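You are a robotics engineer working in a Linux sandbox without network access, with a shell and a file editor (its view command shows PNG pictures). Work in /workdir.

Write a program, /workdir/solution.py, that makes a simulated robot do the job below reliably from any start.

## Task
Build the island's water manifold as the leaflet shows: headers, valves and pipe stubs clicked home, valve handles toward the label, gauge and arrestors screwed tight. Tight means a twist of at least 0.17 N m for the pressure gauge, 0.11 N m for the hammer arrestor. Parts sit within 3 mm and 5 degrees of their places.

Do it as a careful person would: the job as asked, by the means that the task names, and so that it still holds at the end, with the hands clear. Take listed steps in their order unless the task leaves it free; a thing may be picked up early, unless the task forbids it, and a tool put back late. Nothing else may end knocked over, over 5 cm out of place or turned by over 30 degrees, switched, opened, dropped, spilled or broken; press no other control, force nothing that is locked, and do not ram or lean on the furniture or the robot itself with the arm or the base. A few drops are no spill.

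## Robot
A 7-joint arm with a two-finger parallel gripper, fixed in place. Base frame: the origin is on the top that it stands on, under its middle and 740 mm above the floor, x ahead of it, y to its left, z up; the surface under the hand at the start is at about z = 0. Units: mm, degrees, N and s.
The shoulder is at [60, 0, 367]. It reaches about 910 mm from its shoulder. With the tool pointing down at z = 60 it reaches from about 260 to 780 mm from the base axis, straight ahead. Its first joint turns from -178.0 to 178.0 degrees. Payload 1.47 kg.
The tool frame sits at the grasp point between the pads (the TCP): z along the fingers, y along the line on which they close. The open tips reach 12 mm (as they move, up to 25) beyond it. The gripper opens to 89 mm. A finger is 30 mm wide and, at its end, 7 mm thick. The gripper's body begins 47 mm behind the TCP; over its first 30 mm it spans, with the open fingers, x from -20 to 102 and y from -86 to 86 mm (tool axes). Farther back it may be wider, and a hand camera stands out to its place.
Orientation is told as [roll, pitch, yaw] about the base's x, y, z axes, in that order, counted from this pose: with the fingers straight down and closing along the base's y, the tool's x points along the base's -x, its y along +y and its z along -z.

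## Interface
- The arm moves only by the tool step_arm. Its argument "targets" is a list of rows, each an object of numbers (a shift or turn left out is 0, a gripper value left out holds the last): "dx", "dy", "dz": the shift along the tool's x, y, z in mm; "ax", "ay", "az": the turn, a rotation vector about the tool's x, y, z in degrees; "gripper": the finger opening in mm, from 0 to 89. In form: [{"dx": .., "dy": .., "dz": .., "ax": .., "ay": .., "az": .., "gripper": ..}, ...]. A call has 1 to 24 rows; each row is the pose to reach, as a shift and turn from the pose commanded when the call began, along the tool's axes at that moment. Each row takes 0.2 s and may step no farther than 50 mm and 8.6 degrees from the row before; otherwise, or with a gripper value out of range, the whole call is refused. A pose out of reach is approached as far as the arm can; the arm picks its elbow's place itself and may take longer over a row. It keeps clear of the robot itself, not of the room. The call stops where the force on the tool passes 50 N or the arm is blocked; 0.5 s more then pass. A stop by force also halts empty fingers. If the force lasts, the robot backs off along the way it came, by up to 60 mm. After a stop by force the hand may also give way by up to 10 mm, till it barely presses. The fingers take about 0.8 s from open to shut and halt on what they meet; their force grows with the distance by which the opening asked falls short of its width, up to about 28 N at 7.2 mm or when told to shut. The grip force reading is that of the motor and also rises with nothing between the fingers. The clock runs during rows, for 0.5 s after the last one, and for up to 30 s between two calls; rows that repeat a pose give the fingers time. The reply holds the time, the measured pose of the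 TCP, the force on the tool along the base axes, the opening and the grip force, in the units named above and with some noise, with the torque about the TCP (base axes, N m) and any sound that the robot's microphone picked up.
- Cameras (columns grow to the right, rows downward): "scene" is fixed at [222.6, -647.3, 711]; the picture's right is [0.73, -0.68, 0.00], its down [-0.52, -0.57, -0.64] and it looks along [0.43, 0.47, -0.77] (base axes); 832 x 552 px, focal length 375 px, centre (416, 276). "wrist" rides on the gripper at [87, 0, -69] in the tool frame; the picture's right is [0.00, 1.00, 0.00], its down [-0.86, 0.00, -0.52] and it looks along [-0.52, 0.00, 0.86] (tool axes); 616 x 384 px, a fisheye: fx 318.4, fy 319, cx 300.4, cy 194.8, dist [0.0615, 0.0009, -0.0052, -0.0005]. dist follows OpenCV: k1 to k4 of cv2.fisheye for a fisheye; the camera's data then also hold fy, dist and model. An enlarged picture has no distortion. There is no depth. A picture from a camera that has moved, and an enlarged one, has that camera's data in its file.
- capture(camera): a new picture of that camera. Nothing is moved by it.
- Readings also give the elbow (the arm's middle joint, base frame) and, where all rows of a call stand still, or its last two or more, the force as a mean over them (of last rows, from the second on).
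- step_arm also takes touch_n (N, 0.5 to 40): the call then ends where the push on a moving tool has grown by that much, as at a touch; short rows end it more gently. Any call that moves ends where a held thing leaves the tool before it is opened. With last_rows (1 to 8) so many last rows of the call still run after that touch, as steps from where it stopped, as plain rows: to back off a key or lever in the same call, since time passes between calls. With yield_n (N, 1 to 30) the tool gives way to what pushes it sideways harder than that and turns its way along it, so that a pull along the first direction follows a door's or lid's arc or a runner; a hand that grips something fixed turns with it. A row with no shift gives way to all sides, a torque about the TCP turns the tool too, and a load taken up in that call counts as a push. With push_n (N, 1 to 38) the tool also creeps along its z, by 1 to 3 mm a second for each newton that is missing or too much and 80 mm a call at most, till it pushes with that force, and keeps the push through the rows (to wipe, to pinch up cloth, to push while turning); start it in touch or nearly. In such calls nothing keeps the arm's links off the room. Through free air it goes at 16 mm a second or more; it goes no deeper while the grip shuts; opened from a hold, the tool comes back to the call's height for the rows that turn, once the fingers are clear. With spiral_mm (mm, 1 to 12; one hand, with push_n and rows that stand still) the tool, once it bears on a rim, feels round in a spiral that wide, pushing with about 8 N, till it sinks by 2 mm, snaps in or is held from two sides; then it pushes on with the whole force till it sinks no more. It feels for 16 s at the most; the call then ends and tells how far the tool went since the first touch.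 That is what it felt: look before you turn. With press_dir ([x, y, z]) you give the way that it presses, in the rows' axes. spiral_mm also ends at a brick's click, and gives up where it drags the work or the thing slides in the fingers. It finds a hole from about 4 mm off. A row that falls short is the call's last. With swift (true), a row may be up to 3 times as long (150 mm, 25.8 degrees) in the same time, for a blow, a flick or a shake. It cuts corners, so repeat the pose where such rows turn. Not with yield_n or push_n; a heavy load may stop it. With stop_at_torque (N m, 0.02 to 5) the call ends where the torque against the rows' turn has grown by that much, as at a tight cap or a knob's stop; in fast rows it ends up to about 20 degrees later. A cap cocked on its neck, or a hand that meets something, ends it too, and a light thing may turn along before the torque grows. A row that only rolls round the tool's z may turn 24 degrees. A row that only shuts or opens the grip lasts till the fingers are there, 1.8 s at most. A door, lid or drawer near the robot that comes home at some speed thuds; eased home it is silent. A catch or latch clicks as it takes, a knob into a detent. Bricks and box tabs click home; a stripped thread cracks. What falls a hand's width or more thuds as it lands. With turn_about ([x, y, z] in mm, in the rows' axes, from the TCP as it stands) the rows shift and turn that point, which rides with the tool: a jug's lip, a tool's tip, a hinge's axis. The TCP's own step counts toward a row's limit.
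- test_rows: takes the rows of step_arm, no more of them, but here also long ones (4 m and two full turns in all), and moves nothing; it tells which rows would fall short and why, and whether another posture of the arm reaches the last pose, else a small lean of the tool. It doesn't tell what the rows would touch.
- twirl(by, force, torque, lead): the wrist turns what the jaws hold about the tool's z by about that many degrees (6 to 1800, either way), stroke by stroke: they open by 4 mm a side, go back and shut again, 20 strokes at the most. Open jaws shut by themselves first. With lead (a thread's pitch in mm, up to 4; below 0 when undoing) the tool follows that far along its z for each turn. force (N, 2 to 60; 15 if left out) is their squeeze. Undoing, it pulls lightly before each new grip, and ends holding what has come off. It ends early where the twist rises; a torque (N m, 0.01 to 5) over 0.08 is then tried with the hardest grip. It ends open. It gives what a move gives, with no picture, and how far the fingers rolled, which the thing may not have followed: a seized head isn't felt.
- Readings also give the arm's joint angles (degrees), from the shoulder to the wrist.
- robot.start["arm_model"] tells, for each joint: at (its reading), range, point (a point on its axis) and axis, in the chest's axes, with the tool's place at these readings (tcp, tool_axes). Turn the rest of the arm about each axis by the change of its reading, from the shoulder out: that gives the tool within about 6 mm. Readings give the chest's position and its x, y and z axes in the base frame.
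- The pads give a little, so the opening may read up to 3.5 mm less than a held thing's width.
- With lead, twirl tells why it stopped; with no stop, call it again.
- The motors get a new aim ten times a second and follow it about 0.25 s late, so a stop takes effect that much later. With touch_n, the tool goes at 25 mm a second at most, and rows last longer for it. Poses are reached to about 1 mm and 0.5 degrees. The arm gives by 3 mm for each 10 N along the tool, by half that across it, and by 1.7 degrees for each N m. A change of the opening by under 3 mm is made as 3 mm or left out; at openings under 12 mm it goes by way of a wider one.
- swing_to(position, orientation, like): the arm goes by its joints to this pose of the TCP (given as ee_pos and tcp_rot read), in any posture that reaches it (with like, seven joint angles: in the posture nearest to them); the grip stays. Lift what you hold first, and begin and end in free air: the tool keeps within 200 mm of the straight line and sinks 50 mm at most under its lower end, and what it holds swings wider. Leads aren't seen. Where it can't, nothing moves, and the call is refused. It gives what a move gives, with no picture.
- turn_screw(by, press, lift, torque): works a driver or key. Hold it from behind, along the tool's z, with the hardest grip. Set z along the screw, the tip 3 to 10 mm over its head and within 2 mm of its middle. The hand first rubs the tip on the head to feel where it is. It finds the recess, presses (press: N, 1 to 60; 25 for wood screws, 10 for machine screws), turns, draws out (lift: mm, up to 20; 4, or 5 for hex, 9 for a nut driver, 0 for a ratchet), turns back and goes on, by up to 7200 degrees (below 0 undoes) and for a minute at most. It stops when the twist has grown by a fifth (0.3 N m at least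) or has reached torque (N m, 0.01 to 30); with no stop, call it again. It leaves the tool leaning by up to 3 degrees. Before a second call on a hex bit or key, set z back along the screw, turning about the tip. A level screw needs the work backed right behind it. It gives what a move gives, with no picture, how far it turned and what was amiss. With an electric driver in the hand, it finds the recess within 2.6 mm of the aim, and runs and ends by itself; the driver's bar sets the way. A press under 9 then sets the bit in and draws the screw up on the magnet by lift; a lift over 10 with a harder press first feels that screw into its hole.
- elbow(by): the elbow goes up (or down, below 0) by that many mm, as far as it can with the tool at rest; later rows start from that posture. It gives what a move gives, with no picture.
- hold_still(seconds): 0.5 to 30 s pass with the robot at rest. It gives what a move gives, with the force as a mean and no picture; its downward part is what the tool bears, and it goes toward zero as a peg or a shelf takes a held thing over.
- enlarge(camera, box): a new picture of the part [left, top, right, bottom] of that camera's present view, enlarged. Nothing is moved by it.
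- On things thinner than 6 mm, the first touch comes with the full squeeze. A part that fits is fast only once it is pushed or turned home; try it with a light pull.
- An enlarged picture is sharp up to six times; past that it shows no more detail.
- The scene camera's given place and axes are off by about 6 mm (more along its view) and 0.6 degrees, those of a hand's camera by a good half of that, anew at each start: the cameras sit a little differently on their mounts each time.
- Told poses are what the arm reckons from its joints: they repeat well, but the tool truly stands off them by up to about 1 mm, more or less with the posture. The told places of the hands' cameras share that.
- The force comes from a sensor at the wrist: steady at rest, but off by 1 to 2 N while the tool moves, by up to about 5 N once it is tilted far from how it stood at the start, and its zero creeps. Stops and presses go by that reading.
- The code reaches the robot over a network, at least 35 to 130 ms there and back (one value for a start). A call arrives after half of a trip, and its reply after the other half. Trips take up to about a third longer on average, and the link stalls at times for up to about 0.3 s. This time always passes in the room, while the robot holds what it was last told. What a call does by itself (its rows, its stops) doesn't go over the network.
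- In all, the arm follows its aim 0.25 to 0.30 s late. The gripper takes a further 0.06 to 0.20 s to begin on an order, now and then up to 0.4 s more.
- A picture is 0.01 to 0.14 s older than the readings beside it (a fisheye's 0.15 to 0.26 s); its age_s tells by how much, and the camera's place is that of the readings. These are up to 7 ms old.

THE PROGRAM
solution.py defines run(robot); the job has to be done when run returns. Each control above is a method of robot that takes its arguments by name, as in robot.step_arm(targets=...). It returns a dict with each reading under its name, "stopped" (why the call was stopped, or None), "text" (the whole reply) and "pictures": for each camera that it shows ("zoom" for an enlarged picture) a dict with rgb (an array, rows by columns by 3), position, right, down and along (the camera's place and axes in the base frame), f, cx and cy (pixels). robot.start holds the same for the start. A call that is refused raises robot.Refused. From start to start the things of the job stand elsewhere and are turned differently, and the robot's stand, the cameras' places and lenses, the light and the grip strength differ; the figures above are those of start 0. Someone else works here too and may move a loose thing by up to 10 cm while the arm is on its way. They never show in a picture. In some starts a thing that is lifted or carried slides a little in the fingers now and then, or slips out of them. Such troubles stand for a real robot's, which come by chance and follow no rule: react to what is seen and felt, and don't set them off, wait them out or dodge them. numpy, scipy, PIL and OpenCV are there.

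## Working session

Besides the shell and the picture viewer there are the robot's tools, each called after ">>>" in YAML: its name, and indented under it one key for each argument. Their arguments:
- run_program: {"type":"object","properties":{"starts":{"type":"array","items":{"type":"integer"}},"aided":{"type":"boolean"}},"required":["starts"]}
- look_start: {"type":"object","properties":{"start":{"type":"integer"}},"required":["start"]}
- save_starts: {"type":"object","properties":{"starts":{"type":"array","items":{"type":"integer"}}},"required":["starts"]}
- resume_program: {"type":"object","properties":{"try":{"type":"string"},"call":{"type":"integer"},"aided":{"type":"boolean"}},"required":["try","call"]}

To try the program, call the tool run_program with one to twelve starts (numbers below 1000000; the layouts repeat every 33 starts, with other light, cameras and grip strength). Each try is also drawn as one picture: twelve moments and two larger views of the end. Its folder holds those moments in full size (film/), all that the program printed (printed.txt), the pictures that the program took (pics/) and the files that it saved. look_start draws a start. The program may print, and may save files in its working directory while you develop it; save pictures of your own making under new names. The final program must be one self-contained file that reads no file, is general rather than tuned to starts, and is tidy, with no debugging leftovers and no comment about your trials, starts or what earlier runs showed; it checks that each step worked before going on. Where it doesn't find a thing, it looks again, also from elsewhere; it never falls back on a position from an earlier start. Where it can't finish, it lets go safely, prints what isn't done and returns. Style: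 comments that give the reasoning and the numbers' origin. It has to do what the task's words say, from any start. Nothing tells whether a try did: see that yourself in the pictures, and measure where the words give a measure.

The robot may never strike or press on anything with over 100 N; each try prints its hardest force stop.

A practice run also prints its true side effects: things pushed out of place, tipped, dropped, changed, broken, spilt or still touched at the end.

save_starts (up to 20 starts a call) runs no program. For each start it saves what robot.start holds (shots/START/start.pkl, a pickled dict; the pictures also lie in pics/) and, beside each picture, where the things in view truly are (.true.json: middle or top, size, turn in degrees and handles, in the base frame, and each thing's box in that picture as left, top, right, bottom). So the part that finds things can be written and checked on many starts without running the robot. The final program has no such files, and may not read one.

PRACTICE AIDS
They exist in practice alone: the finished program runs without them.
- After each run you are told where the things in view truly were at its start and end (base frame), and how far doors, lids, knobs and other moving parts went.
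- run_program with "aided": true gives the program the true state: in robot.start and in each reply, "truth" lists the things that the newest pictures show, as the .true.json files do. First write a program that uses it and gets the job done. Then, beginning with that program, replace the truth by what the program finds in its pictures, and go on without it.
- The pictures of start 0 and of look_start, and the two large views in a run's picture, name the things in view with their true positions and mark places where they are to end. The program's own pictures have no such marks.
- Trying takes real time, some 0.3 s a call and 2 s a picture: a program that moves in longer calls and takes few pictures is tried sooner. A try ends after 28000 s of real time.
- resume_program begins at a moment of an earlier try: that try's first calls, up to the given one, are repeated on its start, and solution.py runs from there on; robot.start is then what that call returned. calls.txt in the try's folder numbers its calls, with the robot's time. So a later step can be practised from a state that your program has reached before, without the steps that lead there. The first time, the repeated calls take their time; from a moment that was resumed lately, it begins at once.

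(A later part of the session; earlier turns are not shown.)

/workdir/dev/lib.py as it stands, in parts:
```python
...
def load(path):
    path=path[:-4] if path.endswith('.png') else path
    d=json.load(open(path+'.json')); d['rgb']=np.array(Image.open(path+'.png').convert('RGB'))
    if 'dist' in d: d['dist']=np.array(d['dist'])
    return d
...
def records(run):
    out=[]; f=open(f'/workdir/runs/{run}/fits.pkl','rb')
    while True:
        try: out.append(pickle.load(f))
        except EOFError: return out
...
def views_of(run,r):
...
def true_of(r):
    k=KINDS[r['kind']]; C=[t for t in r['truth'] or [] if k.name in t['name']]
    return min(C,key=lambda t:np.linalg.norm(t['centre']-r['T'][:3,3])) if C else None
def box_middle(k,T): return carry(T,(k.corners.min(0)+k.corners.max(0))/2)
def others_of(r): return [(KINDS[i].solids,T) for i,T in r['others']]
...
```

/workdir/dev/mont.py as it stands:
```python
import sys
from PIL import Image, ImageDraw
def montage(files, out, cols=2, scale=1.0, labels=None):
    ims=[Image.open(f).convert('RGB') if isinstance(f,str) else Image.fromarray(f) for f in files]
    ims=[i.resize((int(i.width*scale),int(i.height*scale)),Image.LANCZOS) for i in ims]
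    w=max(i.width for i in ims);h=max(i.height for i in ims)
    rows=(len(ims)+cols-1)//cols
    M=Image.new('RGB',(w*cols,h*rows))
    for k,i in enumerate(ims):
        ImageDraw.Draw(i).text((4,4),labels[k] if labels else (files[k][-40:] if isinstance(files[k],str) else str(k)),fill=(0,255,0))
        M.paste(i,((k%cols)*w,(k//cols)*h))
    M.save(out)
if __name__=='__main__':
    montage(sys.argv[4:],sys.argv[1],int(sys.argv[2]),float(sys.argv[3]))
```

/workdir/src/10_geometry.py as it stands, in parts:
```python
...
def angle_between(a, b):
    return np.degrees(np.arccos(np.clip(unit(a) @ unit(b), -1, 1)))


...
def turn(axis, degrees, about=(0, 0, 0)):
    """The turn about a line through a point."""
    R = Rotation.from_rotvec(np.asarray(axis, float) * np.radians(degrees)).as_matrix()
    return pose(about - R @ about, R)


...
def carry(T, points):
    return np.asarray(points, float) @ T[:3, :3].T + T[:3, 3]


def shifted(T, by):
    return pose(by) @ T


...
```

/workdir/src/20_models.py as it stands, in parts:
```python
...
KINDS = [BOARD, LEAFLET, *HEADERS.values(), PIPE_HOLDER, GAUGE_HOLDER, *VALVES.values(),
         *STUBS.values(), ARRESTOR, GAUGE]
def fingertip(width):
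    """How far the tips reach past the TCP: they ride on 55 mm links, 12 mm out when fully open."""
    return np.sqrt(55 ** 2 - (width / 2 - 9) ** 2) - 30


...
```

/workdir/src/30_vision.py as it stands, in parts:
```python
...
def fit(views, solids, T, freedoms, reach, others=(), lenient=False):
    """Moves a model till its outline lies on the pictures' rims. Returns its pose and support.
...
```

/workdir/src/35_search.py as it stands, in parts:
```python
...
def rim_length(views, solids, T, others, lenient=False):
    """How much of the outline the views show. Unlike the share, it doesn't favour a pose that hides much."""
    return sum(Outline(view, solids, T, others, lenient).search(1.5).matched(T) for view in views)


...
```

```bash
cd /workdir && cat src/10_geometry.py | head -40; cat src/20_models.py; cat dev/lib.py | head -120
```

```text
import contextlib
import functools
import itertools

import cv2
import numpy as np
from scipy.ndimage import distance_transform_edt, map_coordinates
from scipy.spatial import ConvexHull, cKDTree
from scipy.spatial.transform import Rotation

# ---------------------------------------------------------------------------------------------
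# Poses (4 x 4 matrices; mm and degrees)
# ---------------------------------------------------------------------------------------------

X, Y, Z = np.eye(3)


def unit(v):
    v = np.asarray(v, float)
    return v / (np.linalg.norm(v, axis=-1, keepdims=True) + 1e-12)


def heading(degrees):
    """The level unit vector at this azimuth."""
    return np.array([np.cos(np.radians(degrees)), np.sin(np.radians(degrees)), 0.0])


def azimuth(v):
    return np.degrees(np.arctan2(v[1], v[0]))


def angle_between(a, b):
    return np.degrees(np.arccos(np.clip(unit(a) @ unit(b), -1, 1)))


def pose(position=(0, 0, 0), rotation=np.eye(3)):
    T = np.eye(4)
    T[:3, :3], T[:3, 3] = rotation, position
    return T


# ---------------------------------------------------------------------------------------------
# The shapes of the things, measured from close pictures (mm)
# ---------------------------------------------------------------------------------------------

# Board frame: origin in the middle of its top, x along the headers toward their caps, y away from
# the ISLAND WATER label. The leaflet has the cold (blue) header next to that label, both brass
# inlets at the COLD and HOT tags, and the gauge on the cold header's outer port.
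BOARD_TOP = 18
ROW = {"blue": -40.4, "red": 60.1}
CLIPS = {"blue": (-88, 96), "red": (-14, 96)}
PORTS = {"blue": (-123, -53), "red": (-53,)}
SPIGOTS = {"blue": (5, 65, 125), "red": (65, 125)}
HEADER_MIDDLE = {"blue": -6, "red": 31}
HEADER_LENGTH = {"blue": 308, "red": 236}
CLIP_FLOOR = 3
TUBE_HEIGHT = 21  # of a header's axis over the foot of its collars
PORT_TOP, SPIGOT_TOP = 30, 41  # over that axis


def board_shape():
    solids = [box("wood", (-180, 180), (-108, 108), (-BOARD_TOP, 0)),
              box("white", (-75.3, 75.5), (-104, -79.8), (0, 0.3)),
              box("blue", (-138.3, -93), (-101.9, -81.9), (0, 0.3)),
              box("red", (-134, -89), (50.1, 70.1), (0, 0.3))]
    wall = ((27, 0), (27, 24), (23.5, 24), (20.5, 18), (20.5, 0))
    for colour, y in ROW.items():
        for x in CLIPS[colour]:
            ends = (x - 13.4, x + 13.4)
            solids.append(box("black", ends, (y - 27, y + 27), (0, 9.5)))
            solids += [Solid("black", [(end, y + side * b, h) for end in ends for b, h in wall])
                       for side in (-1, 1)]
    return solids


def header_shape(colour):
    """Origin on the tube's axis at half its length; x toward the cap, z along the spigots."""
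    half, middle = HEADER_LENGTH[colour] / 2, HEADER_MIDDLE[colour]
    solids = [lathe("copper", [(12.6 - half, 14.2), (half - 10, 14.2)], axis=X),
              lathe("copper", [(half - 10, 15.2), (half, 15.2)], axis=X),
              lathe("brass", [(-half, 11), (12.6 - half, 11)], axis=X)]
    solids += [box(colour, (x - middle - 7.7, x - middle + 7.7), (-19.8, 19.8), (-TUBE_HEIGHT, 18.5))
               for x in CLIPS[colour]]
    solids += [lathe("brass", [(8, 11.8), (PORT_TOP, 11.8)], (x - middle, 0, 0)) for x in PORTS[colour]]
    for x in SPIGOTS[colour]:
        foot = (x - middle, 0, 0)
        solids += [lathe("copper", [(8, 11), (19, 11), (22, 8)], foot),
                   lathe("copper", [(22, 7.9), (SPIGOT_TOP - 1.5, 7.9), (SPIGOT_TOP, 7)], foot)]
    return solids


def valve_shape(colour):
    """Origin in the middle; z along the bore, x toward the handle."""
    cuff = np.array([(8.3, 12), (9.8, 13.15), (28.8, 13.15), (30, 12.2)])
    return [lathe(colour, cuff), lathe(colour, cuff * [-1, 1]),
            lathe("brass", [(-8.3, 11.4), (0, 12.3), (8.3, 11.4)]),
            lathe("brass", [(9, 3.9), (18.5, 3.9)], axis=X, sides=8),
            lathe(colour, [(-14, 2.6), (-12, 4.8), (12, 4.8), (14, 2.6)], (23, 0, 0), Y, sides=8)]


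def stub_shape(colour):
    """Origin in the middle; z along the pipe."""
    return [lathe(colour, [(-40, 8), (40, 8)])]


def arrestor_shape():
    """Origin in the middle; the thread is at the lower end of z."""
    return [lathe("copper", [(-29, 9), (-24, 12.5), (41, 12.5), (47, 10), (49, 6)]),
            lathe("brass", [(-38, 9.6), (-29, 9.6)]),
            lathe("brass", [(-49, 5), (-47.5, 6.4), (-38, 6.4)])]


def gauge_shape():
    """Origin in the middle; the thread is at the lower end of z, the dial at the upper."""
    return [lathe("black", [(1.5, 25), (20, 25)]),
            lathe("plain", [(20, 25.4), (25, 25.4)]),
            lathe("white", [(25, 25.4), (25.5, 25.4)]),
            lathe("brass", [(-6.3, 5.6), (1.5, 5.6)]),
            lathe("brass", [(-14.8, 9), (-6.3, 9)]),
            lathe("brass", [(-25.5, 5), (-24, 6.3), (-14.8, 6.3)])]


def leaflet_shape():
    """Origin under the middle of the sheet's lower edge; y toward the struts behind it."""
    return [Solid("white", [(x, y + d, z) for x in (-210, 210) for y, z in ((0, 0), (146, 265))
                            for d in (0, 3)]),
            box("white", (-210, 210), (0, 193), (0, 2)),
            Solid("plain", [(x, y, z) for x in (-130, 130) for y, z in ((6, 2), (120, 205), (190, 2))])]


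class Kind:
    """A kind of thing: its shape, how many there are, and the ways in which it can rest.

    A rest is its pose on a surface at z = 0, up to a shift on that surface and a turn about z.
    """

    def __init__(self, name, colour, count, solids, tips, rare_tips=(), foot=0):
        self.name, self.colour, self.count, self.solids = name, colour, count, solids
        self.corners = np.vstack([solid.corners for solid in solids])
        self.radius = np.linalg.norm(np.ptp(self.corners, axis=0)) / 2
        self.spacing = np.clip(self.radius / 40, 3, 6)
        self.round = name in ("gauge", "arrestor", "stub")  # turning it about its z changes nothing
        # Its ends look alike, but only the lower one, as it is laid out, grips in its seat.
        self.two_ended = name in ("valve", "stub")
        self.rests = [self.resting(tip, foot) for tip in tips] + [self.resting(tip) for tip in rare_tips]
        self.usual = len(tips)
        # The rests in which it may be set down on the way.
        perches = {"header": tips, "gauge": [LYING, UPRIGHT], "stub": [UPRIGHT, LYING],
                   "valve": [tips[0], tips[0] @ END_OVER_END]}
        self.perches = [self.resting(tip) for tip in perches.get(name, tips[:1])]

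    def __str__(self):
        return f"{self.colour} {self.name}".strip()

    def resting(self, tip, foot=0):
        return shifted(tip, Z * (foot - carry(tip, self.corners)[:, 2].min()))

    def points(self):
        return np.vstack([solid.surface(self.spacing) for solid in self.solids])


UPRIGHT, LYING = np.eye(4), turn(X, 90)
END_OVER_END = turn(X, 180)  # leaves a valve or a stub looking as it did
BOARD = Kind("board", "", 1, board_shape(), [UPRIGHT])
LEAFLET = Kind("leaflet", "", 1, leaflet_shape(), [UPRIGHT])
PIPE_HOLDER = Kind("pipe holder", "", 1, [box("wood", (-125, 125), (-25, 25), (0, 30))], [UPRIGHT])
GAUGE_HOLDER = Kind("gauge holder", "", 1, [box("wood", (-100, 100), (-22, 22), (0, 24))], [UPRIGHT])
# The gauge stands on its stem, lies on its dial, leans on stem and rim, or stands on its rim.
GAUGE = Kind("gauge", "", 1, gauge_shape(), [UPRIGHT, turn(X, 180)], [turn(X, 54.5), LYING])
ARRESTOR = Kind("arrestor", "", 2, arrestor_shape(), [LYING, UPRIGHT])
HEADERS, VALVES, STUBS = {}, {}, {}
for _colour, _places in SPIGOTS.items():
    HEADERS[_colour] = Kind("header", _colour, 1, header_shape(_colour), [UPRIGHT, LYING, turn(X, -90)])
    # A valve rolls till the end of its handle's bar meets the bench, 3 degrees short of level.
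    VALVES[_colour] = Kind("valve", _colour, len(_places), valve_shape(_colour),
                           [turn(Y, -3) @ LYING, UPRIGHT])
    # The floor of the holder's holes is 8 mm over the bench.
    STUBS[_colour] = Kind("stub", _colour, len(_places), stub_shape(_colour), [UPRIGHT],
                          [LYING, UPRIGHT], foot=8)
# Large things come first, since they hide, or look in part like, the small ones.
KINDS = [BOARD, LEAFLET, *HEADERS.values(), PIPE_HOLDER, GAUGE_HOLDER, *VALVES.values(),
         *STUBS.values(), ARRESTOR, GAUGE]


def fingertip(width):
    """How far the tips reach past the TCP: they ride on 55 mm links, 12 mm out when fully open."""
    return np.sqrt(55 ** 2 - (width / 2 - 9) ** 2) - 30


@functools.cache
def finger_shapes(width):
    """Both fingers and their links in the tool frame, at this opening."""
    inner, tip = width / 2, fingertip(width)
    swing = np.arcsin((inner - 9) / 55) + np.radians(25.5)
    knuckle = (35 + 57 * np.sin(swing), -91 + 57 * np.cos(swing))
    profiles = [[(inner, tip), (inner + 7, tip), (inner + 7, tip - 8), (inner, tip - 8)],
                [(inner, tip - 8), (inner + 11, tip - 8), (inner + 14, tip - 40), (inner, tip - 40)],
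                [(inner + 2, tip - 40), (inner + 17, tip - 37), (inner + 33, tip - 56), knuckle,
                 (knuckle[0], knuckle[1] - 12), (42, -98), (12, -76)]]
    return [Solid("plain", [(x, side * y, z) for x in (-15, 15) for y, z in profile])
            for profile in profiles for side in (-1, 1)]


# The gripper's body, its flange with the cable's plug, the box on its back, the camera on its arm.
HAND_BODY = [Solid("plain", [(sx * x, sy * y, z) for sx in (-1, 1) for sy in (-1, 1)
                             for x, y, z in ((22, 40, -47), (30, 51, -80), (37, 51, -150))]),
             box("plain", (-42, 42), (-58, 42), (-190, -150)),
             box("plain", (-56, -30), (-30, 30), (-122, -78)),
             Solid("plain", [(x, y, z) for y in (-24, 24) for x, z in (
                 (66, -78), (103, -55), (119, -82), (82, -106), (30, -160), (30, -135))])]
CAMERA = frame((87, 0, -69), (-0.517, 0, 0.856), Y)
# The robot's own stand: plate, post under it, column and the pole at its back.
PLATE = box("plain", (-137, 137.5), (-131.5, 215.5), (68, 103))
STAND = [PLATE, lathe("plain", [(0, 92), (68, 92)]), lathe("plain", [(103, 66), (440, 66)], (60, 0, 0)),
         lathe("plain", [(103, 36), (900, 36)], (-100, 170, 0))]
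import sys,glob,json,pickle,os
sys.path.insert(0,'/workdir/dev')
import numpy as np
from PIL import Image
from mont import montage
np.set_printoptions(precision=2,suppress=True,linewidth=170)
for _f in sorted(glob.glob('/workdir/src/*.py')):
    exec(compile(open(_f).read(),_f,'exec'))
def load(path):
    path=path[:-4] if path.endswith('.png') else path
    d=json.load(open(path+'.json')); d['rgb']=np.array(Image.open(path+'.png').convert('RGB'))
    if 'dist' in d: d['dist']=np.array(d['dist'])
    return d
def fixpose(f): return pose(f[:3],Rotation.from_rotvec(f[3:6],degrees=True).as_matrix())
def draw(view,things,im=None,scale=1,reach=1.5,colour=None):
    if im is None: im=cv2.resize(np.uint8(np.clip(view.rgb,0,255)),None,fx=scale,fy=scale,interpolation=cv2.INTER_CUBIC)
    for solids,T in things:
        o=Outline(view,solids,T).search(reach)
        if not len(o.points): continue
        good=(o.strength>.5)&(abs(o.misfit(T))<np.maximum(.8,1.3/o.scale))
        for p,g in zip((o.expected+.5)*scale-.5,good): cv2.circle(im,(int(p[0]*8),int(p[1]*8)),8 if view.bend is None else 4,colour or ((0,255,0) if g else (255,0,255)),-1,cv2.LINE_AA,3)
    return im
def ortho(s,O,U,V,ur,vr,sc,grid=10):
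    u=np.arange(ur[0],ur[1],1/sc);v=np.arange(vr[1],vr[0],-1/sc)
    P=np.array(O)+u[None,:,None]*np.array(U)+v[:,None,None]*np.array(V)
    m=s.pixels(P).astype(np.float32); im=np.uint8(np.clip(cv2.remap(s.rgb,m[...,0],m[...,1],cv2.INTER_CUBIC),0,255))
    if grid:
        o=im.copy()
        for g in np.arange(np.ceil(ur[0]/grid)*grid,ur[1],grid): x=int(round((g-ur[0])*sc)); cv2.line(o,(x,0),(x,len(v)),(0,255,0),1)
        for g in np.arange(np.ceil(vr[0]/grid)*grid,vr[1],grid): y=int(round((vr[1]-g)*sc)); cv2.line(o,(0,y),(len(u),y),(0,255,0),1)
        im=cv2.addWeighted(im,.7,o,.3,0); k=max(1,int(np.ceil(35/(grid*sc))))*grid
        for g in np.arange(np.ceil(ur[0]/k)*k,ur[1],k): cv2.putText(im,f'{g:.0f}',(int((g-ur[0])*sc)+1,len(v)-3),0,.4,(255,255,0))
        for g in np.arange(np.ceil(vr[0]/k)*k,vr[1],k): cv2.putText(im,f'{g:.0f}',(1,int((vr[1]-g)*sc)-1),0,.4,(255,255,0))
    return im
def shapefit(views,build,par,place,pp,doubts=None,reaches=(4,3,2,1.5,1.5),mountfree=False,log=True):
    """fit shape parameters (dict) and pose parameters (array; place(pp)->T, may set view poses)"""
    from scipy.optimize import least_squares
    keys=list(par); x0=np.r_[[par[k] for k in keys],pp]; x=x0.copy(); n=len(keys)
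    for r in reaches:
        S=build(dict(zip(keys,x[:n]))); T=place(x[n:])
        os_=[Outline(v,S,T).search(r) for v in views]
        C=np.vstack([s.corners for s in S]); D=[]
        for i in range(n):
            y=x[:n].copy(); y[i]+=.01; D.append((np.vstack([s.corners for s in build(dict(zip(keys,y)))])-C)/.01)
        D=np.array(D); own=np.concatenate([[i]*len(s.corners) for i,s in enumerate(S)]); col=np.array([S[i].colour for i in own])
        M=[]
        for o in os_:
            m=np.zeros((n,len(o.points),3))
            for j,p in enumerate(o.points):
                best=(9,)
                for i,s in enumerate(S):
                    if s.colour!=o.palette[j] or abs((s.planes[:,:3]@p+s.planes[:,3]).max())>.05: continue
                    idx=np.where(own==i)[0]; d=C[idx]-p; L=np.linalg.norm(d,axis=1)+1e-9; c=(d/L[:,None])@(d/L[:,None]).T
                    a,b=np.unravel_index(c.argmin(),c.shape)
                    if c[a,b]<best[0]: best=(c[a,b],idx[a],idx[b],L[b]/(L[a]+L[b]))
                if len(best)>1: m[:,j]=D[:,best[1]]*best[3]+D[:,best[2]]*(1-best[3])
            M.append(m)
        base=[o.points.copy() for o in os_]; xb=x.copy()
        def res(y):
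            T=place(y[n:]); out=[]
            for o,b,m in zip(os_,base,M):
                o.points=b+np.tensordot(y[:n]-xb[:n],m,1); out.append(o.misfit(T)*np.sqrt(o.weights*o.strength*np.minimum(1,o.scale/2)))
            return np.concatenate(out+[(y-x0)*.03])
        s=least_squares(res,x,loss='cauchy',f_scale=r/6); x=s.x
    print({k:round(float(v),2) for k,v in zip(keys,x[:n])},x[n:],'support',round(support(os_,place(x[n:])),2),'med',np.median(abs(s.fun[s.fun!=0])).round(3))
    return build(dict(zip(keys,x[:n]))),place(x[n:]),x[n:]
def truth(s):
    out={}
    for c in ('scene','wrist'):
        d=json.load(open(f'/workdir/shots/{s%33}/pics/000_{c}.true.json'))
        for t in d['things']: out[(t['name'],tuple(t['centre']))]=t
    return list(out.values())
def survey_pics(run): return [load(f) for f in sorted(glob.glob(f'/workdir/runs/{run}/pics/*_wrist.png'))[1:7]]
MOUNT=pose([87,0,-69],np.c_[[0,1,0],[-.856,0,-.517],[-.517,0,.856]])
def mkview(p,mount=np.eye(4),grey=np.ones(3),w=88,tool=None):
    if tool is None:
        told=pose(p['position'],Rotation.from_matrix(np.c_[p['right'],p['down'],p['along']]).as_matrix()); tool=told@inverse(MOUNT)
    return View(p,tool,mount,grey,[(finger_shapes(w),tool),(STAND,np.eye(4))])
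COL={'blue':(60,110,255),'red':(230,40,40),'copper':(200,110,60),'brass':(220,190,60),'wood':(190,160,110),'white':(240,240,240),'black':(20,20,20),'plain':(150,150,150)}
def topdown(things,extra=(),x=(-150,850),y=(-900,800),sc=0.45,title=''):
    im=np.full((int((x[1]-x[0])*sc),int((y[1]-y[0])*sc),3),100,np.uint8)
    S=[(s.colour,carry(T,s.corners)) for solids,T in [t.body for t in things]+[(STAND[:3],np.eye(4))]+list(extra) for s in solids]
    for c,P in sorted(S,key=lambda e:e[1][:,2].max()):
        h=cv2.convexHull(np.int32(np.c_[(y[1]-P[:,1]),(x[1]-P[:,0])]*sc*16)); cv2.fillConvexPoly(im,h,COL[c],cv2.LINE_AA,4)
    cv2.putText(im,title,(5,15),0,.5,(255,255,0)); return im
def rested(t):
    if t.kind is not BOARD:
        R=max(t.kind.rests,key=lambda R:R[2,:3]@t.pose[2,:3]); a=np.argmin(abs(R[2,:3])); t.pose=pose([*t.place[:2],0])@turn(Z,azimuth(t.pose[:3,a])-azimuth(R[:3,a]))@R
    return t
def layout(r): return [rested(Thing(KINDS[i],T)) for i,T in pickle.load(open(f'/tmp/k{r}.pkl','rb'))]
def records(run):
    out=[]; f=open(f'/workdir/runs/{run}/fits.pkl','rb')
    while True:
        try: out.append(pickle.load(f))
        except EOFError: return out
@functools.cache
def _index(run): return [(p[:-5],json.load(open(p))) for p in sorted(glob.glob(f'/workdir/runs/{run}/pics/*.json')) if 'true' not in p]
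def views_of(run,r):
    V=[]
    for pos,along,f,chk,carrier,(cam,tool,w,q) in r['views']:
        C=[e[0] for e in _index(run) if np.linalg.norm(np.array(e[1]['position'])-pos)<.15 and abs(e[1]['f']-f)<.2 and np.abs(np.array(e[1]['along'])-along).max()<2e-4]
        for p in C:
            d=load(p)
            if int(d['rgb'][::16,::16].sum())==chk: break
        if cam=='wrist': H=[(finger_shapes(w)+HAND_BODY[:1],tool),(STAND,np.eye(4))]
        else:
            _,fa,wr=forward(q)[:,0]; H=[(finger_shapes(w)+HAND_BODY,tool),(FOREARM_SHAPE,fa),(WRIST_SHAPE,wr),(STAND,np.eye(4))]
        V.append(View(d,carrier,*r['cams'][cam],H)); V[-1].name=os.path.basename(p)
        if cam=='scene' and r['tag']=='hold' and r.get('drift') is not None: V[-1].pose=shifted(V[-1].pose,r['drift'])
    return V
TN={'header':'header','valve':'valve','stub':'stub','arrestor':'arrestor','gauge':'gauge'}
def true_of(r):
    k=KINDS[r['kind']]; C=[t for t in r['truth'] or [] if k.name in t['name']]
    return min(C,key=lambda t:np.linalg.norm(t['centre']-r['T'][:3,3])) if C else None
def box_middle(k,T): return carry(T,(k.corners.min(0)+k.corners.max(0))/2)
def others_of(r): return [(KINDS[i].solids,T) for i,T in r['others']]
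def overlay(view,solids,T,others=(),reach=1.5):
    im=np.uint8(np.clip(view.rgb,0,255)).copy(); o=Outline(view,solids,T,others).search(reach)
    if len(o.points):
        good=(o.strength>.5)&(abs(o.misfit(T))<np.maximum(.8,1.3/o.scale))
```

```bash
cd /workdir && cat dev/holds.py; sed -n 120,200p dev/lib.py; ls dev; ls /tmp/*.py 2>/dev/null | head -30
```

```text
from lib import *
for run in sys.argv[1:]:
    for r in records(run):
        if r['tag']!='hold': continue
        k=KINDS[r['kind']]; t=true_of(r); F=r['fitted']
        if t is None: print(run,r['t'],k,'no truth'); continue
        c=np.array(t['centre']); a=box_middle(k,r['T'])-c; b=box_middle(k,F)-c if F is not None else np.full(3,99.)
        tl=lambda T: min(angle_between(T[:3,2],Z),angle_between(T[:3,2],-Z)); tt=min(t['tilt'],180-t['tilt'])
        flag=np.linalg.norm(a)>1.8 or np.linalg.norm(b)>1.8 or tt>2
        if flag or 'ALL' in os.environ: print(run[4:],r['t'],k,'nom',a.round(1),'fit',b.round(1),'tilt true',tt,'fit',None if F is None else tl(F).round(1))
        good=(o.strength>.5)&(abs(o.misfit(T))<np.maximum(.8,1.3/o.scale))
        for p,g in zip(o.expected,good): cv2.circle(im,(int(p[0]*8),int(p[1]*8)),12 if view.bend is None else 5,(0,255,0) if g else (255,0,255),-1,cv2.LINE_AA,3)
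    return im
def states(run): return sorted((float(os.path.basename(f)[6:-4]),f) for f in glob.glob(f'/workdir/runs/{run}/state_*.pkl'))
def state(run,t):
    d=pickle.load(open([f for a,f in states(run) if a<=t][-1],'rb')); things=[]
    for i,T,b,c in d['things']: things.append(Thing(KINDS[i],T,b)); things[-1].clicked=c
    return things
base0.py
build.py
cal0.py
core0.py
det.py
edit.py
exp.sh
fix0.npy
fix0b.npy
hold.py
holds.py
ins.py
kin0.py
lg
lib.py
mont.py
plan0.py
py
rig.py
show.py
vis0.py
/tmp/e.py
/tmp/e1.py
/tmp/e2.py
/tmp/e3.py
/tmp/e4.py
/tmp/e5.py
/tmp/e6.py
/tmp/e7.py
/tmp/e8.py
/tmp/h.py
/tmp/h2.py
/tmp/m.py
/tmp/q.py
/tmp/sh.py
/tmp/t.py
/tmp/t1.py
/tmp/t2.py
/tmp/t3.py
/tmp/t4.py
/tmp/t5.py
/tmp/t6.py
/tmp/t7.py
```

```bash
cd /workdir && cat src/30_vision.py
```

```text
# ---------------------------------------------------------------------------------------------
# Seeing
# ---------------------------------------------------------------------------------------------

MATERIALS = ["blue", "red", "copper", "brass", "wood", "white", "black"]


def colour_share(colour, rgb):
    """How much (0 to 1) white-balanced pixels look like this material.

    Measured hues: red -5 to 8, copper 12 to 26, brass 33 to 46, blue near 215. Wood shares the
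    hue of brass, but its saturation stays under 0.5; the bench's stays under 0.2.
    """
    hsv = cv2.cvtColor(np.float32(rgb).reshape(1, -1, 3), cv2.COLOR_RGB2HSV).reshape(rgb.shape)
    hue, saturation, value = (hsv[..., 0] + 60) % 360 - 60, hsv[..., 1], hsv[..., 2]
    hues, saturations = {
        "blue": ((185, 200, 235, 250), (0.17, 0.35, 1.1, 1.2)),
        "red": ((-30, -15, 7, 12), (0.22, 0.42, 1.1, 1.2)),
        "copper": ((7, 12, 26, 31), (0.30, 0.50, 1.1, 1.2)),
        "brass": ((25, 31, 52, 62), (0.46, 0.58, 1.1, 1.2)),
        "wood": ((22, 28, 42, 52), (0.17, 0.27, 0.52, 0.62)),
        "grey": ((-99, -98, 398, 399), (-1, -0.9, 0.17, 0.28)),
    }[colour]
    return (ramp(hue, *hues[:2]) * ramp(hue, hues[3], hues[2])
            * ramp(saturation, *saturations[:2]) * ramp(saturation, saturations[3], saturations[2])
            * ramp(value, 12, 30))


def edge_share(colour, inside, outside):
    """How much (0 to 1) a pair of colours looks like the rim of a piece of this material."""
    light_in, light_out = inside.mean(-1) + 4, outside.mean(-1) + 4
    if colour == "black":
        return ramp(light_in / light_out, 0.96, 0.76) * ramp(np.ptp(inside, axis=-1), 40, 22)
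    if colour == "white":
        paler = ramp(inside.min(-1) / (outside.min(-1) + 4), 1.05, 1.3)
        return paler * colour_share("grey", inside)
    own, other = colour_share(colour, inside), colour_share(colour, outside)
    if colour in ("copper", "brass"):
        # Glare on metal is no rim, but metal in glare against a darker ground is one.
        other = np.maximum(other, ramp(light_out / light_in, 1.15, 1.5) * ramp(light_out, 170, 215))
        own = np.maximum(own, 0.5 * ramp(light_in, 205, 235))
    return np.clip(own - other, 0, 1)


class View:
    """A picture, with its camera's place corrected by the calibration."""

    def __init__(self, picture, carrier, mount, grey, hiders):
        axes = np.column_stack([picture["right"], picture["down"], picture["along"]])
        self.told = pose(picture["position"], Rotation.from_matrix(axes).as_matrix())
        self.picture, self.carrier = picture, carrier
        self.correct(mount)
        self.focal = np.array([picture["f"], picture.get("fy", picture["f"])])
        self.centre = np.array([picture["cx"], picture["cy"]]) - 0.5  # pixels count from a corner
        self.bend = picture.get("dist")
        self.rgb = np.float32(picture["rgb"] / grey)
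        self.smooth = cv2.GaussianBlur(self.rgb, (0, 0), 0.8)
        self.size = np.array(self.rgb.shape[1::-1])
        self.hiders = list(hiders)  # (solids, pose) of the fingers and what else is in the way

    def correct(self, mount):
        """mount takes the camera from its told place to its true one, in its carrier's frame."""
        self.pose = self.carrier @ mount @ inverse(self.carrier) @ self.told

    @property
    def eye(self):
        return self.pose[:3, 3]

    def bent(self, angle):
        """OpenCV's fisheye model: the factor by which it stretches an angle off the axis."""
        return np.polyval(np.r_[self.bend[::-1], 1], angle * angle)

    def pixels(self, points):
        own = (np.asarray(points, float) - self.eye) @ self.pose[:3, :3]
        if self.bend is None:
            return own[..., :2] / np.maximum(own[..., 2:], 1) * self.focal + self.centre
        off = np.hypot(own[..., 0], own[..., 1]) + 1e-9
        angle = np.minimum(np.arctan2(off, own[..., 2]), 1.5)
        return own[..., :2] * (angle * self.bent(angle) / off)[..., None] * self.focal + self.centre

    def rays(self, pixels):
        flat = (np.asarray(pixels, float) - self.centre) / self.focal
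        if self.bend is not None:
            off = np.linalg.norm(flat, axis=-1) + 1e-9
            angle = off
            for _ in range(6):
                angle = off / self.bent(angle)
            flat = flat * (np.tan(angle) / off)[..., None]
        return unit(np.concatenate([flat, np.ones_like(flat[..., :1])], -1)) @ self.pose[:3, :3].T

    def on_level(self, pixels, height):
        rays = self.rays(pixels)
        return self.eye + rays * ((height - self.eye[2]) / np.minimum(rays[..., 2:], -0.01))

    def shows(self, pixels, margin=3):
        return ((pixels >= margin) & (pixels < self.size - 1 - margin)).all(-1)

    def covered(self, bodies):
        """The pixels that these (solids, pose) pairs take up, found on a coarser grid."""
        columns, rows = (np.arange(1, size, 3) for size in self.size)
        rays = self.rays(np.stack(np.meshgrid(columns, rows), -1).reshape(-1, 2))
        hit = first_hit(bodies, self.eye, rays)[1].reshape(len(rows), -1) >= 0
        return cv2.resize(np.uint8(hit), tuple(self.size), interpolation=cv2.INTER_NEAREST) > 0

    def maps(self):
        """For each material, how much each pixel shows it; NaN where the view is blocked.

        White and black count against their surroundings: by a factor of 1.35 and 1.6 in full.
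        """
        maps = np.array([colour_share(material, self.smooth) for material in MATERIALS[:-2]]
                        + [np.log(self.smooth.min(-1) + 4) / np.log(1.35),
                           -np.log(self.smooth.max(-1) + 4) / np.log(1.6)], np.float32)
        maps[-2] = cv2.morphologyEx(maps[-2], cv2.MORPH_CLOSE, np.ones((5, 5)))  # bridges print
        maps[:, self.covered(self.hiders)] = maps[:, [0, -1]] = maps[:, :, [0, -1]] = np.nan
        return maps

    def unexplained(self):
        """The pixels in which a thing may yet be found: within reach, not seen at too flat a slant."""
        ground = self.on_level(np.moveaxis(np.indices(self.size[::-1])[::-1], 0, -1), 0)
        return (np.isfinite(self.maps[0]) & (np.linalg.norm(ground - self.eye, axis=-1) < 1.7 * self.eye[2])
                & (np.linalg.norm(ground[..., :2], axis=-1) < 1100) & (ground[..., 0] > -150))

    def strike_out(self, things):
        """Takes the colours of these things out of the search. Things may lie on wood, though."""
        wood = [([solid for solid in thing.kind.solids if solid.colour == "wood"], thing.pose) for thing in things]
        rest = [([solid for solid in thing.kind.solids if solid.colour != "wood"], thing.pose) for thing in things]
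        taken = self.covered(rest)
        self.maps[:-2, taken] *= 0
        self.maps[MATERIALS.index("wood"), self.covered(wood)] *= 0
        self.unexplained[taken] = False

    def colours(self, pixels):
        at = [pixels[..., 1], pixels[..., 0]]
        return np.stack([map_coordinates(self.smooth[..., c], at, order=1, mode="nearest")
                         for c in range(3)], -1)


class Outline:
    """The points of a thing's outline that a view should show, and where it does show them.

    A lenient one also counts rims that show only as a change of shade: in glare, in deep shadow,
    or in front of something of the same colour.
    """

    def __init__(self, view, solids, T, others=(), lenient=False):
        self.view, self.lenient = view, lenient
        bodies = [(solids, T)] + list(others) + view.hiders
        palette = np.array([solid.colour for group, _ in bodies for solid in group] + [""])
        to_camera = inverse(view.pose) @ T
        spacing = max(1.5, np.sqrt(sum(solid.radius for solid in solids)) / 7)
        points, tangents, owners = [np.zeros((0, 3))], [np.zeros((0, 3))], [np.zeros(0, int)]
        for number, solid in enumerate(solids):
            own = carry(to_camera, solid.corners)
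            if solid.colour == "plain" or own[:, 2].min() < 25:  # the picture cuts off what is nearer
                continue
            rim = solid.corners[cv2.convexHull(np.float32(own[:, :2] / own[:, 2:]),
                                               returnPoints=False)[:, 0]]
            sides = np.roll(rim, -1, 0) - rim
            ends = np.cumsum(np.linalg.norm(sides, axis=1))
            at = np.arange(spacing / 2, ends[-1], spacing)
            side = np.searchsorted(ends, at)
            points.append(rim[side] + sides[side] - unit(sides[side]) * (ends[side] - at)[:, None])
            tangents.append(unit(sides[side]))
            owners.append(np.full(len(at), number))
        points, tangents, owners = map(np.concatenate, (points, tangents, owners))
        world = carry(T, points)
        pixels = view.pixels(world)
        along = view.pixels(world + 0.2 * tangents @ T[:3, :3].T) - pixels
        normals = unit(along[:, ::-1] * [1, -1])
        depth = np.linalg.norm(world - view.eye, axis=1)
        scale = view.focal[0] / depth  # pixels per mm
        nudge = normals * np.maximum(0.7 * scale, 1.0)[:, None]
        _, inner = first_hit(bodies, view.eye, view.rays(pixels - nudge))
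        beyond, outer = first_hit(bodies, view.eye, view.rays(pixels + nudge))
        # An edge that runs along the line of sight is short in the picture, and counts less.
        weights = np.linalg.norm(along, axis=1) / (0.2 * scale)
        distinct = (palette[outer] != palette[owners]) | (lenient & (beyond > depth + 12))
        keep = (inner == owners) & (beyond > depth - 1.5) & distinct & view.shows(pixels) & (weights > 0.2)
        self.points, self.normals, self.scale = points[keep], normals[keep], scale[keep]
        self.weights, self.palette, self.expected = weights[keep], palette[owners[keep]], pixels[keep]
        self.found, self.strength = self.expected, np.zeros(keep.sum())

    def search(self, reach):
        """Looks across the outline, this many mm each way, for the rim of each piece."""
        if not len(self.points):
            return self
        half = max(3.0, reach * np.median(self.scale))
        step = max(0.5, half / 24)
        offsets = np.arange(-np.ceil(half / step), np.ceil(half / step) + 1) * step
        gap = int(np.ceil(max(1.5, 0.35 * np.median(self.scale)) / step))
        wide = np.arange(-len(offsets) // 2 + 1 - gap, len(offsets) // 2 + 1 + gap) * step
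        line = self.view.colours(self.expected[:, None] + wide[:, None] * self.normals[:, None])
        inside, outside = line[:, :-2 * gap], line[:, 2 * gap:]
        share = np.zeros(inside.shape[:2])
        for colour in set(self.palette):
            rows = self.palette == colour
            share[rows] = edge_share(colour, inside[rows], outside[rows])
        if self.lenient:
            change = np.linalg.norm(inside - outside, axis=2) / (inside + outside + 20).mean(2)
            share = np.maximum(share, 0.3 * ramp(change, 0.08, 0.25))
        slope = np.linalg.norm(np.gradient(line, axis=1), axis=2)[:, gap:-gap]
        merit = share * np.sqrt(slope) * np.exp(-0.5 * (offsets / half) ** 2)
        rows, best = np.arange(len(line)), merit.argmax(1)
        # The materials tell which rim it is; the steepest change of colour tells just where.
        window = np.clip(best[:, None] + np.arange(-gap, gap + 1), 0, len(offsets) - 1)
        steep = slope[rows[:, None], window]
        steep = np.maximum(steep - 0.6 * steep.max(1, keepdims=True), 1e-9)
        offset = (offsets[window] * steep).sum(1) / steep.sum(1)
        self.found = self.expected + offset[:, None] * self.normals
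        self.strength = ramp(share[rows, best], 0.1, 0.5) * self.view.shows(self.found)
        return self

    def misfit(self, T):
        """How far (mm) each point of the outline lies from the rim that was found."""
        off = self.view.pixels(carry(T, self.points)) - self.found
        return (off * self.normals).sum(1) / self.scale

    def matched(self, T):
        """How many of the outline's points have a rim at their place."""
        return (self.weights * self.strength * (np.abs(self.misfit(T)) < np.maximum(0.8, 1.3 / self.scale))).sum()

    def trust(self, T, tolerance):
        tolerance = np.maximum(tolerance, 0.5 / self.scale)
        return self.weights * self.strength / (1 + (self.misfit(T) / tolerance) ** 2)


def refine(outlines, place, doubts, tolerance, start):
    """Gauss-Newton on the numbers that place(numbers) turns into a pose; doubts are their priors."""
    def misfits(numbers):
        T = place(numbers)
        return np.concatenate([outline.misfit(T) for outline in outlines])

    numbers = start.copy()
    for _ in range(3):
        slopes = np.column_stack([misfits(numbers + 0.01 * e) for e in np.eye(len(numbers))])
        now, T = misfits(numbers), place(numbers)
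        slopes = (slopes - now[:, None]) / 0.01
        # Neighbouring points err together, so each is worth only a part of a measurement.
        trust = 0.5 * np.concatenate([outline.trust(T, tolerance) for outline in outlines])
        prior = 1 / np.asarray(doubts, float) ** 2
        numbers -= np.linalg.solve(slopes.T @ (slopes * trust[:, None]) + np.diag(prior),
                                   slopes.T @ (now * trust) + prior * numbers)
    return numbers


def support(outlines, T):
    """The share of the outline along which the pictures show a rim."""
    total = sum(outline.weights.sum() for outline in outlines)
    return sum(outline.matched(T) for outline in outlines) / total if total > 12 else 0.0


def converge(views, solids, place, doubts, reach, others, lenient=False):
    """Seeks the rims in ever narrower bands and refines. Returns the numbers and their support."""
    numbers = np.zeros(len(doubts))
    for band in [reach] + [r for r in reach * 0.6 ** np.arange(8) if r > 1.5] + [1.5]:
        T = place(numbers)
        outlines = [Outline(view, solids, T, others, lenient).search(band) for view in views]
        numbers = refine(outlines, place, doubts, band / 4, numbers)
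    return numbers, support(outlines, place(numbers))


def fit(views, solids, T, freedoms, reach, others=(), lenient=False):
    """Moves a model till its outline lies on the pictures' rims. Returns its pose and support.

    A freedom is (axis, point, doubt): a shift along the axis if point is None, else a turn.
    """
    def place(numbers):
        moved = T
        for (axis, point, _), number in zip(freedoms, numbers):
            moved = (pose(axis * number) if point is None else turn(axis, number, point)) @ moved
        return moved

    numbers, met = converge(views, solids, place, [doubt for _, _, doubt in freedoms], reach, others, lenient)
    return place(numbers), met


def calibrate(views, T, others, seat_doubts, board_doubts):
    """Fits a camera's true seat and the board together. Returns both, and their support.

    The doubts are those of the seat's place and turn, and of the board's place and turn.
    """
    def mount(numbers):
        return pose(numbers[:3], Rotation.from_rotvec(numbers[3:6], degrees=True).as_matrix())

    def place(numbers):
        for view in views:
            view.correct(mount(numbers))
        return pose(numbers[6:9]) @ turn(Z, numbers[9], T[:3, 3]) @ T

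    doubts = np.r_[np.repeat(seat_doubts, 3), board_doubts]
    numbers, met = converge(views, BOARD.solids, place, doubts, 2.5 * seat_doubts[0], others)
    return place(numbers), mount(numbers), met
```

```bash
cd /workdir && export OMP_NUM_THREADS=1 OPENBLAS_NUM_THREADS=1 && cat > /tmp/hv.py <<'E'
from lib import *
import lib
lib.note=lambda *a,**k:None
out=[]
for run in sys.argv[2:]:
    for r in records(run):
        if r['tag']!='hold': continue
        k=KINDS[r['kind']]; t=true_of(r)
        if t is None: continue
        V=views_of(run,r); T=r['T']; others=others_of(r); width=r['width']
        across, closing, along = V[0].carrier[:3, :3].T
        pads = carry(V[0].carrier, Z * (fingertip(width) - 8))
        lengthwise = 0 if k.name == "header" else 2
        e=dict(run=run,t=r['t'],k=str(k),tilt=min(t['tilt'],180-t['tilt']))
        c=np.array(t['centre'])
        err=lambda F:(box_middle(k,F)-c, min(angle_between(F[:3,2],Z),angle_between(F[:3,2],-Z)))
        e['nom']=err(T)
        for L in (False,True):
            def attempt(start, slack):
                freedoms = [(across, None, slack), (along, None, slack), (closing, None, 0.5),
                            (closing, pads, 1.5 * slack), (across, pads, 0.3), (along, pads, 0.3)]
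                rolling = [] if k.round else [(start[:3, lengthwise], start[:3, 3], slack)]
                fitted, share = fit(V, k.solids, start, freedoms + rolling, 2.5 * slack, others, L)
                return rim_length(V, k.solids, fitted, others, L), share, err(fitted)
            e['still',L]=attempt(T,1)
            starts = [turn(closing, tip, pads) @ shifted(T, T[:3, lengthwise] * slide) for tip, slide in itertools.product((0, -12, 12, -26, 26), (0, -8, 8))]
            e['slid',L]=max((attempt(s,3) for s in starts),key=lambda x:x[0])
        out.append(e)
pickle.dump(out,open(sys.argv[1],'wb'))
E
ls runs | grep 033; (dev/py /tmp/hv.py /tmp/hva.pkl 033_start1 033_start3 033_start7 & dev/py /tmp/hv.py /tmp/hvb.pkl 033_start12 033_start5 033_start17; wait) 2>&1 | tail -5
cat > /tmp/hw.py <<'E'
import pickle,numpy as np
np.set_printoptions(precision=1,suppress=True,linewidth=200)
E=pickle.load(open('/tmp/hva.pkl','rb'))+pickle.load(open('/tmp/hvb.pkl','rb'))
print(len(E))
for e in E:
    f=lambda x:f"{x[0]:.0f}/{x[1]:.2f} e{np.linalg.norm(x[2][0]):.1f} t{x[2][1]:.0f}"
    if np.linalg.norm(e['nom'][0])>2 or e['tilt']>2.5 or e['slid',True][0]>1.12*e['still',True][0] or np.linalg.norm(e['still',True][2][0])>2:
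        print(e['run'][9:],e['t'],e['k'],f"nom e{np.linalg.norm(e['nom'][0]):.1f} tt{e['tilt']:.0f} | S",f(e['still',False]),'>',f(e['slid',False]),'| L',f(e['still',True]),'>',f(e['slid',True]))
E
python3 /tmp/hw.py
```

```text
033_start1
033_start12
033_start17
033_start3
033_start5
033_start7
99
1 478.8 gauge nom e0.7 tt90 | S 128/0.90 e1.2 t90 > 131/0.92 e1.6 t90 | L 130/0.91 e1.2 t90 > 132/0.93 e1.6 t90
1 835.2 red valve nom e3.8 tt1 | S 305/0.71 e2.6 t2 > 341/0.82 e1.3 t3 | L 309/0.73 e2.6 t2 > 341/0.82 e1.3 t3
1 1759.3 blue valve nom e2.7 tt2 | S 320/0.80 e2.6 t2 > 336/0.82 e2.4 t2 | L 331/0.81 e2.6 t2 > 344/0.83 e2.4 t2
3 135.5 red header nom e1.9 tt0 | S 286/0.73 e2.2 t1 > 288/0.75 e2.6 t2 | L 280/0.69 e2.1 t1 > 291/0.70 e2.3 t1
3 315.3 gauge nom e1.9 tt2 | S 115/0.45 e1.7 t1 > 133/0.52 e3.2 t3 | L 122/0.48 e1.7 t1 > 142/0.55 e3.2 t3
3 483.8 arrestor nom e1.5 tt0 | S 155/0.69 e3.1 t0 > 204/0.78 e3.7 t0 | L 155/0.67 e3.1 t0 > 212/0.80 e3.8 t0
3 636.3 arrestor nom e0.5 tt1 | S 209/0.76 e2.4 t0 > 217/0.79 e2.5 t0 | L 237/0.78 e2.4 t0 > 244/0.80 e2.5 t0
3 794.2 blue valve nom e2.1 tt1 | S 192/0.74 e1.5 t1 > 211/0.85 e2.1 t3 | L 191/0.69 e1.2 t1 > 221/0.83 e2.1 t2
3 892.2 blue valve nom e2.0 tt1 | S 285/0.78 e1.4 t1 > 307/0.85 e1.6 t2 | L 302/0.81 e1.4 t1 > 313/0.86 e1.6 t2
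3 1441.9 red stub nom e1.7 tt1 | S 53/0.89 e2.1 t0 > 53/0.87 e2.5 t0 | L 53/0.89 e2.1 t0 > 55/0.81 e7.3 t1
3 1495.0 blue valve nom e1.3 tt1 | S 197/0.61 e1.6 t1 > 242/0.75 e1.7 t2 | L 204/0.63 e1.7 t1 > 248/0.76 e1.9 t1
3 1926.9 red valve nom e0.8 tt90 | S 236/0.64 e0.3 t89 > 242/0.65 e2.1 t89 | L 250/0.68 e0.4 t90 > 249/0.67 e1.2 t89
3 1976.5 red valve nom e1.7 tt1 | S 213/0.75 e1.9 t2 > 238/0.78 e2.6 t2 | L 217/0.71 e1.4 t1 > 251/0.73 e1.9 t0
3 2071.2 blue stub nom e2.1 tt0 | S 162/0.89 e1.9 t0 > 170/0.93 e1.8 t1 | L 170/0.80 e1.8 t0 > 171/0.81 e1.9 t0
3 2161.0 blue stub nom e2.1 tt1 | S 151/0.90 e2.3 t1 > 160/0.91 e1.1 t2 | L 175/0.78 e2.3 t1 > 180/0.79 e1.1 t2
3 2269.2 red stub nom e1.5 tt1 | S 90/0.51 e1.4 t2 > 190/0.94 e3.5 t1 | L 133/0.76 e2.3 t2 > 193/0.95 e3.5 t1
7 244.8 red header nom e0.8 tt14 | S 352/0.77 e2.8 t14 > 354/0.77 e3.3 t14 | L 359/0.73 e2.6 t15 > 356/0.74 e3.3 t14
7 289.6 red header nom e2.5 tt0 | S 350/0.78 e1.6 t1 > 348/0.78 e1.7 t2 | L 370/0.76 e1.6 t1 > 369/0.76 e1.7 t2
7 356.0 gauge nom e2.5 tt0 | S 120/0.59 e2.2 t0 > 127/0.61 e3.7 t2 | L 122/0.58 e2.2 t0 > 127/0.62 e3.8 t2
7 530.2 arrestor nom e0.8 tt0 | S 204/0.76 e2.9 t1 > 210/0.78 e3.2 t0 | L 208/0.77 e2.9 t1 > 216/0.80 e3.3 t0
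7 685.8 arrestor nom e0.8 tt1 | S 31/0.56 e1.3 t0 > 45/0.81 e2.0 t0 | L 46/0.67 e1.6 t0 > 53/0.78 e2.1 t0
7 893.5 red valve nom e2.1 tt0 | S 249/0.73 e1.7 t0 > 261/0.79 e2.2 t2 | L 254/0.74 e1.7 t0 > 268/0.79 e2.2 t2
7 991.9 blue valve nom e2.0 tt1 | S 159/0.73 e1.3 t1 > 164/0.79 e1.3 t2 | L 176/0.72 e1.3 t1 > 178/0.73 e1.0 t0
7 1065.2 blue valve nom e1.5 tt2 | S 227/0.78 e2.0 t0 > 223/0.77 e2.4 t1 | L 236/0.77 e2.1 t1 > 236/0.77 e2.4 t1
7 1131.7 blue valve nom e1.5 tt1 | S 216/0.70 e2.4 t1 > 222/0.73 e2.7 t1 | L 232/0.70 e2.4 t1 > 239/0.74 e3.0 t3
7 1240.1 red valve nom e1.9 tt90 | S 176/0.63 e1.4 t90 > 187/0.64 e0.8 t90 | L 182/0.64 e1.4 t90 > 191/0.65 e0.8 t90
7 1397.5 blue stub nom e1.1 tt0 | S 172/0.91 e2.0 t1 > 171/0.91 e2.4 t1 | L 173/0.91 e2.0 t1 > 173/0.91 e2.4 t0
7 1475.4 blue stub nom e1.6 tt1 | S 172/0.83 e2.5 t0 > 192/0.94 e3.3 t2 | L 172/0.84 e2.5 t0 > 192/0.93 e3.4 t1
7 1551.7 blue stub nom e0.9 tt1 | S 135/0.81 e2.7 t2 > 134/0.78 e3.5 t1 | L 131/0.73 e2.7 t2 > 134/0.74 e3.6 t1
7 1686.5 red stub nom e1.8 tt0 | S 167/0.88 e1.7 t1 > 172/0.91 e2.3 t1 | L 93/0.49 e0.7 t1 > 174/0.91 e2.3 t0
12 139.5 red header nom e6.4 tt1 | S 100/0.38 e6.1 t0 > 192/0.73 e4.0 t3 | L 131/0.38 e5.3 t1 > 211/0.69 e3.9 t4
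12 352.7 arrestor nom e1.4 tt0 | S 87/0.67 e0.8 t1 > 103/0.73 e1.5 t2 | L 91/0.68 e0.8 t1 > 103/0.73 e1.5 t2
12 513.8 gauge nom e2.1 tt90 | S 161/0.51 e3.9 t89 > 165/0.54 e4.5 t88 | L 139/0.45 e3.4 t88 > 169/0.54 e4.4 t88
12 565.0 gauge nom e2.3 tt1 | S 116/0.64 e2.2 t2 > 121/0.68 e2.2 t3 | L 116/0.64 e2.2 t2 > 119/0.66 e2.2 t3
12 770.0 arrestor nom e1.6 tt0 | S 67/0.64 e0.6 t0 > 90/0.84 e1.8 t0 | L 68/0.60 e0.5 t0 > 90/0.77 e1.8 t0
12 916.9 blue valve nom e1.2 tt1 | S 53/0.67 e1.2 t2 > 64/0.87 e2.5 t3 | L 44/0.43 e0.9 t2 > 63/0.77 e3.0 t4
12 1355.9 blue valve nom e2.0 tt1 | S 172/0.84 e1.8 t0 > 182/0.89 e1.4 t0 | L 182/0.79 e1.7 t0 > 194/0.83 e1.4 t0
12 1681.5 blue stub nom e2.6 tt0 | S 82/0.82 e2.3 t0 > 94/0.90 e1.8 t1 | L 106/0.81 e2.2 t0 > 114/0.87 e2.1 t1
5 343.5 gauge nom e2.0 tt0 | S 57/0.46 e1.2 t3 > 69/0.52 e5.2 t1 | L 60/0.48 e1.1 t3 > 79/0.60 e5.7 t1
5 743.4 arrestor nom e1.1 tt0 | S 157/0.63 e1.8 t1 > 180/0.75 e2.4 t0 | L 156/0.61 e1.4 t1 > 191/0.74 e2.4 t0
5 996.1 red valve nom e1.1 tt1 | S 236/0.80 e2.0 t1 > 243/0.81 e2.6 t0 | L 248/0.81 e2.1 t0 > 252/0.83 e2.5 t0
5 1097.1 blue valve nom e2.1 tt1 | S 176/0.69 e1.9 t1 > 178/0.68 e1.6 t1 | L 200/0.75 e1.6 t0 > 203/0.76 e1.5 t1
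5 1198.7 blue valve nom e1.6 tt0 | S 212/0.71 e2.2 t1 > 218/0.74 e2.5 t3 | L 233/0.73 e2.2 t1 > 239/0.75 e2.5 t1
5 1327.0 blue valve nom e2.3 tt1 | S 201/0.66 e1.9 t1 > 206/0.68 e2.4 t2 | L 206/0.66 e1.9 t1 > 213/0.68 e2.5 t2
5 1647.1 red stub nom e1.2 tt0 | S 84/0.65 e1.7 t1 > 98/0.77 e2.4 t0 | L 104/0.67 e1.7 t1 > 118/0.77 e2.3 t0
17 296.0 red header nom e0.9 tt90 | S 226/0.41 e0.8 t90 > 327/0.61 e2.0 t88 | L 234/0.42 e0.9 t90 > 349/0.64 e2.1 t89
17 344.6 red header nom e1.7 tt90 | S 201/0.41 e1.5 t90 > 282/0.59 e3.2 t90 | L 209/0.42 e1.6 t90 > 290/0.60 e3.2 t90
17 395.8 red header nom e1.9 tt90 | S 242/0.46 e2.3 t90 > 248/0.46 e2.6 t89 | L 247/0.47 e2.4 t90 > 259/0.50 e3.2 t90
17 439.4 red header nom e1.9 tt90 | S 232/0.45 e2.1 t90 > 237/0.46 e3.0 t89 | L 247/0.47 e2.1 t90 > 254/0.49 e3.1 t89
17 482.3 red header nom e1.8 tt90 | S 243/0.46 e1.9 t90 > 253/0.47 e3.5 t90 | L 244/0.48 e2.0 t90 > 254/0.48 e3.6 t90
17 525.1 red header nom e2.3 tt90 | S 234/0.44 e2.6 t90 > 249/0.48 e3.3 t89 | L 242/0.46 e2.6 t90 > 261/0.50 e3.5 t90
17 568.4 red header nom e2.0 tt90 | S 241/0.46 e2.6 t90 > 258/0.51 e4.0 t90 | L 248/0.47 e2.6 t90 > 271/0.52 e4.1 t90
17 611.5 red header nom e1.6 tt90 | S 236/0.45 e2.2 t90 > 266/0.51 e3.1 t90 | L 247/0.47 e2.2 t90 > 281/0.53 e3.3 t90
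17 654.8 red header nom e1.8 tt90 | S 246/0.46 e2.2 t90 > 269/0.53 e3.6 t90 | L 248/0.47 e2.3 t90 > 273/0.53 e3.6 t90
17 698.5 red header nom e1.7 tt90 | S 232/0.45 e2.1 t90 > 245/0.48 e3.2 t89 | L 244/0.47 e2.1 t90 > 261/0.49 e3.4 t90
17 743.2 red header nom e2.1 tt90 | S 231/0.44 e2.5 t90 > 244/0.45 e2.5 t89 | L 224/0.43 e2.7 t90 > 245/0.48 e3.1 t89
17 787.3 red header nom e2.4 tt90 | S 234/0.44 e2.6 t90 > 236/0.45 e3.1 t89 | L 243/0.45 e2.6 t90 > 240/0.47 e3.2 t89
17 830.9 red header nom e2.0 tt90 | S 236/0.46 e2.3 t90 > 241/0.47 e2.6 t89 | L 243/0.46 e2.3 t90 > 251/0.49 e2.7 t89
17 874.9 red header nom e2.3 tt90 | S 237/0.45 e2.0 t90 > 239/0.46 e2.1 t89 | L 241/0.46 e2.0 t90 > 243/0.47 e1.9 t88
17 918.7 red header nom e2.0 tt90 | S 241/0.46 e2.0 t90 > 250/0.47 e2.0 t88 | L 246/0.46 e2.0 t90 > 252/0.47 e2.0 t88
17 961.5 red header nom e1.9 tt90 | S 243/0.46 e2.3 t90 > 259/0.50 e3.8 t90 | L 232/0.44 e2.4 t90 > 271/0.51 e3.8 t90
17 1011.7 gauge nom e2.1 tt2 | S 99/0.46 e1.1 t1 > 143/0.66 e1.7 t2 | L 100/0.45 e1.0 t2 > 143/0.66 e1.7 t2
17 1355.3 blue valve nom e1.8 tt1 | S 51/0.46 e2.2 t0 > 66/0.63 e2.7 t6 | L 68/0.60 e2.2 t0 > 72/0.66 e3.3 t7
17 1749.0 blue stub nom e2.2 tt1 | S 74/0.94 e0.6 t1 > 76/0.98 e0.3 t2 | L 76/0.79 e0.6 t1 > 80/0.87 e1.3 t4
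```

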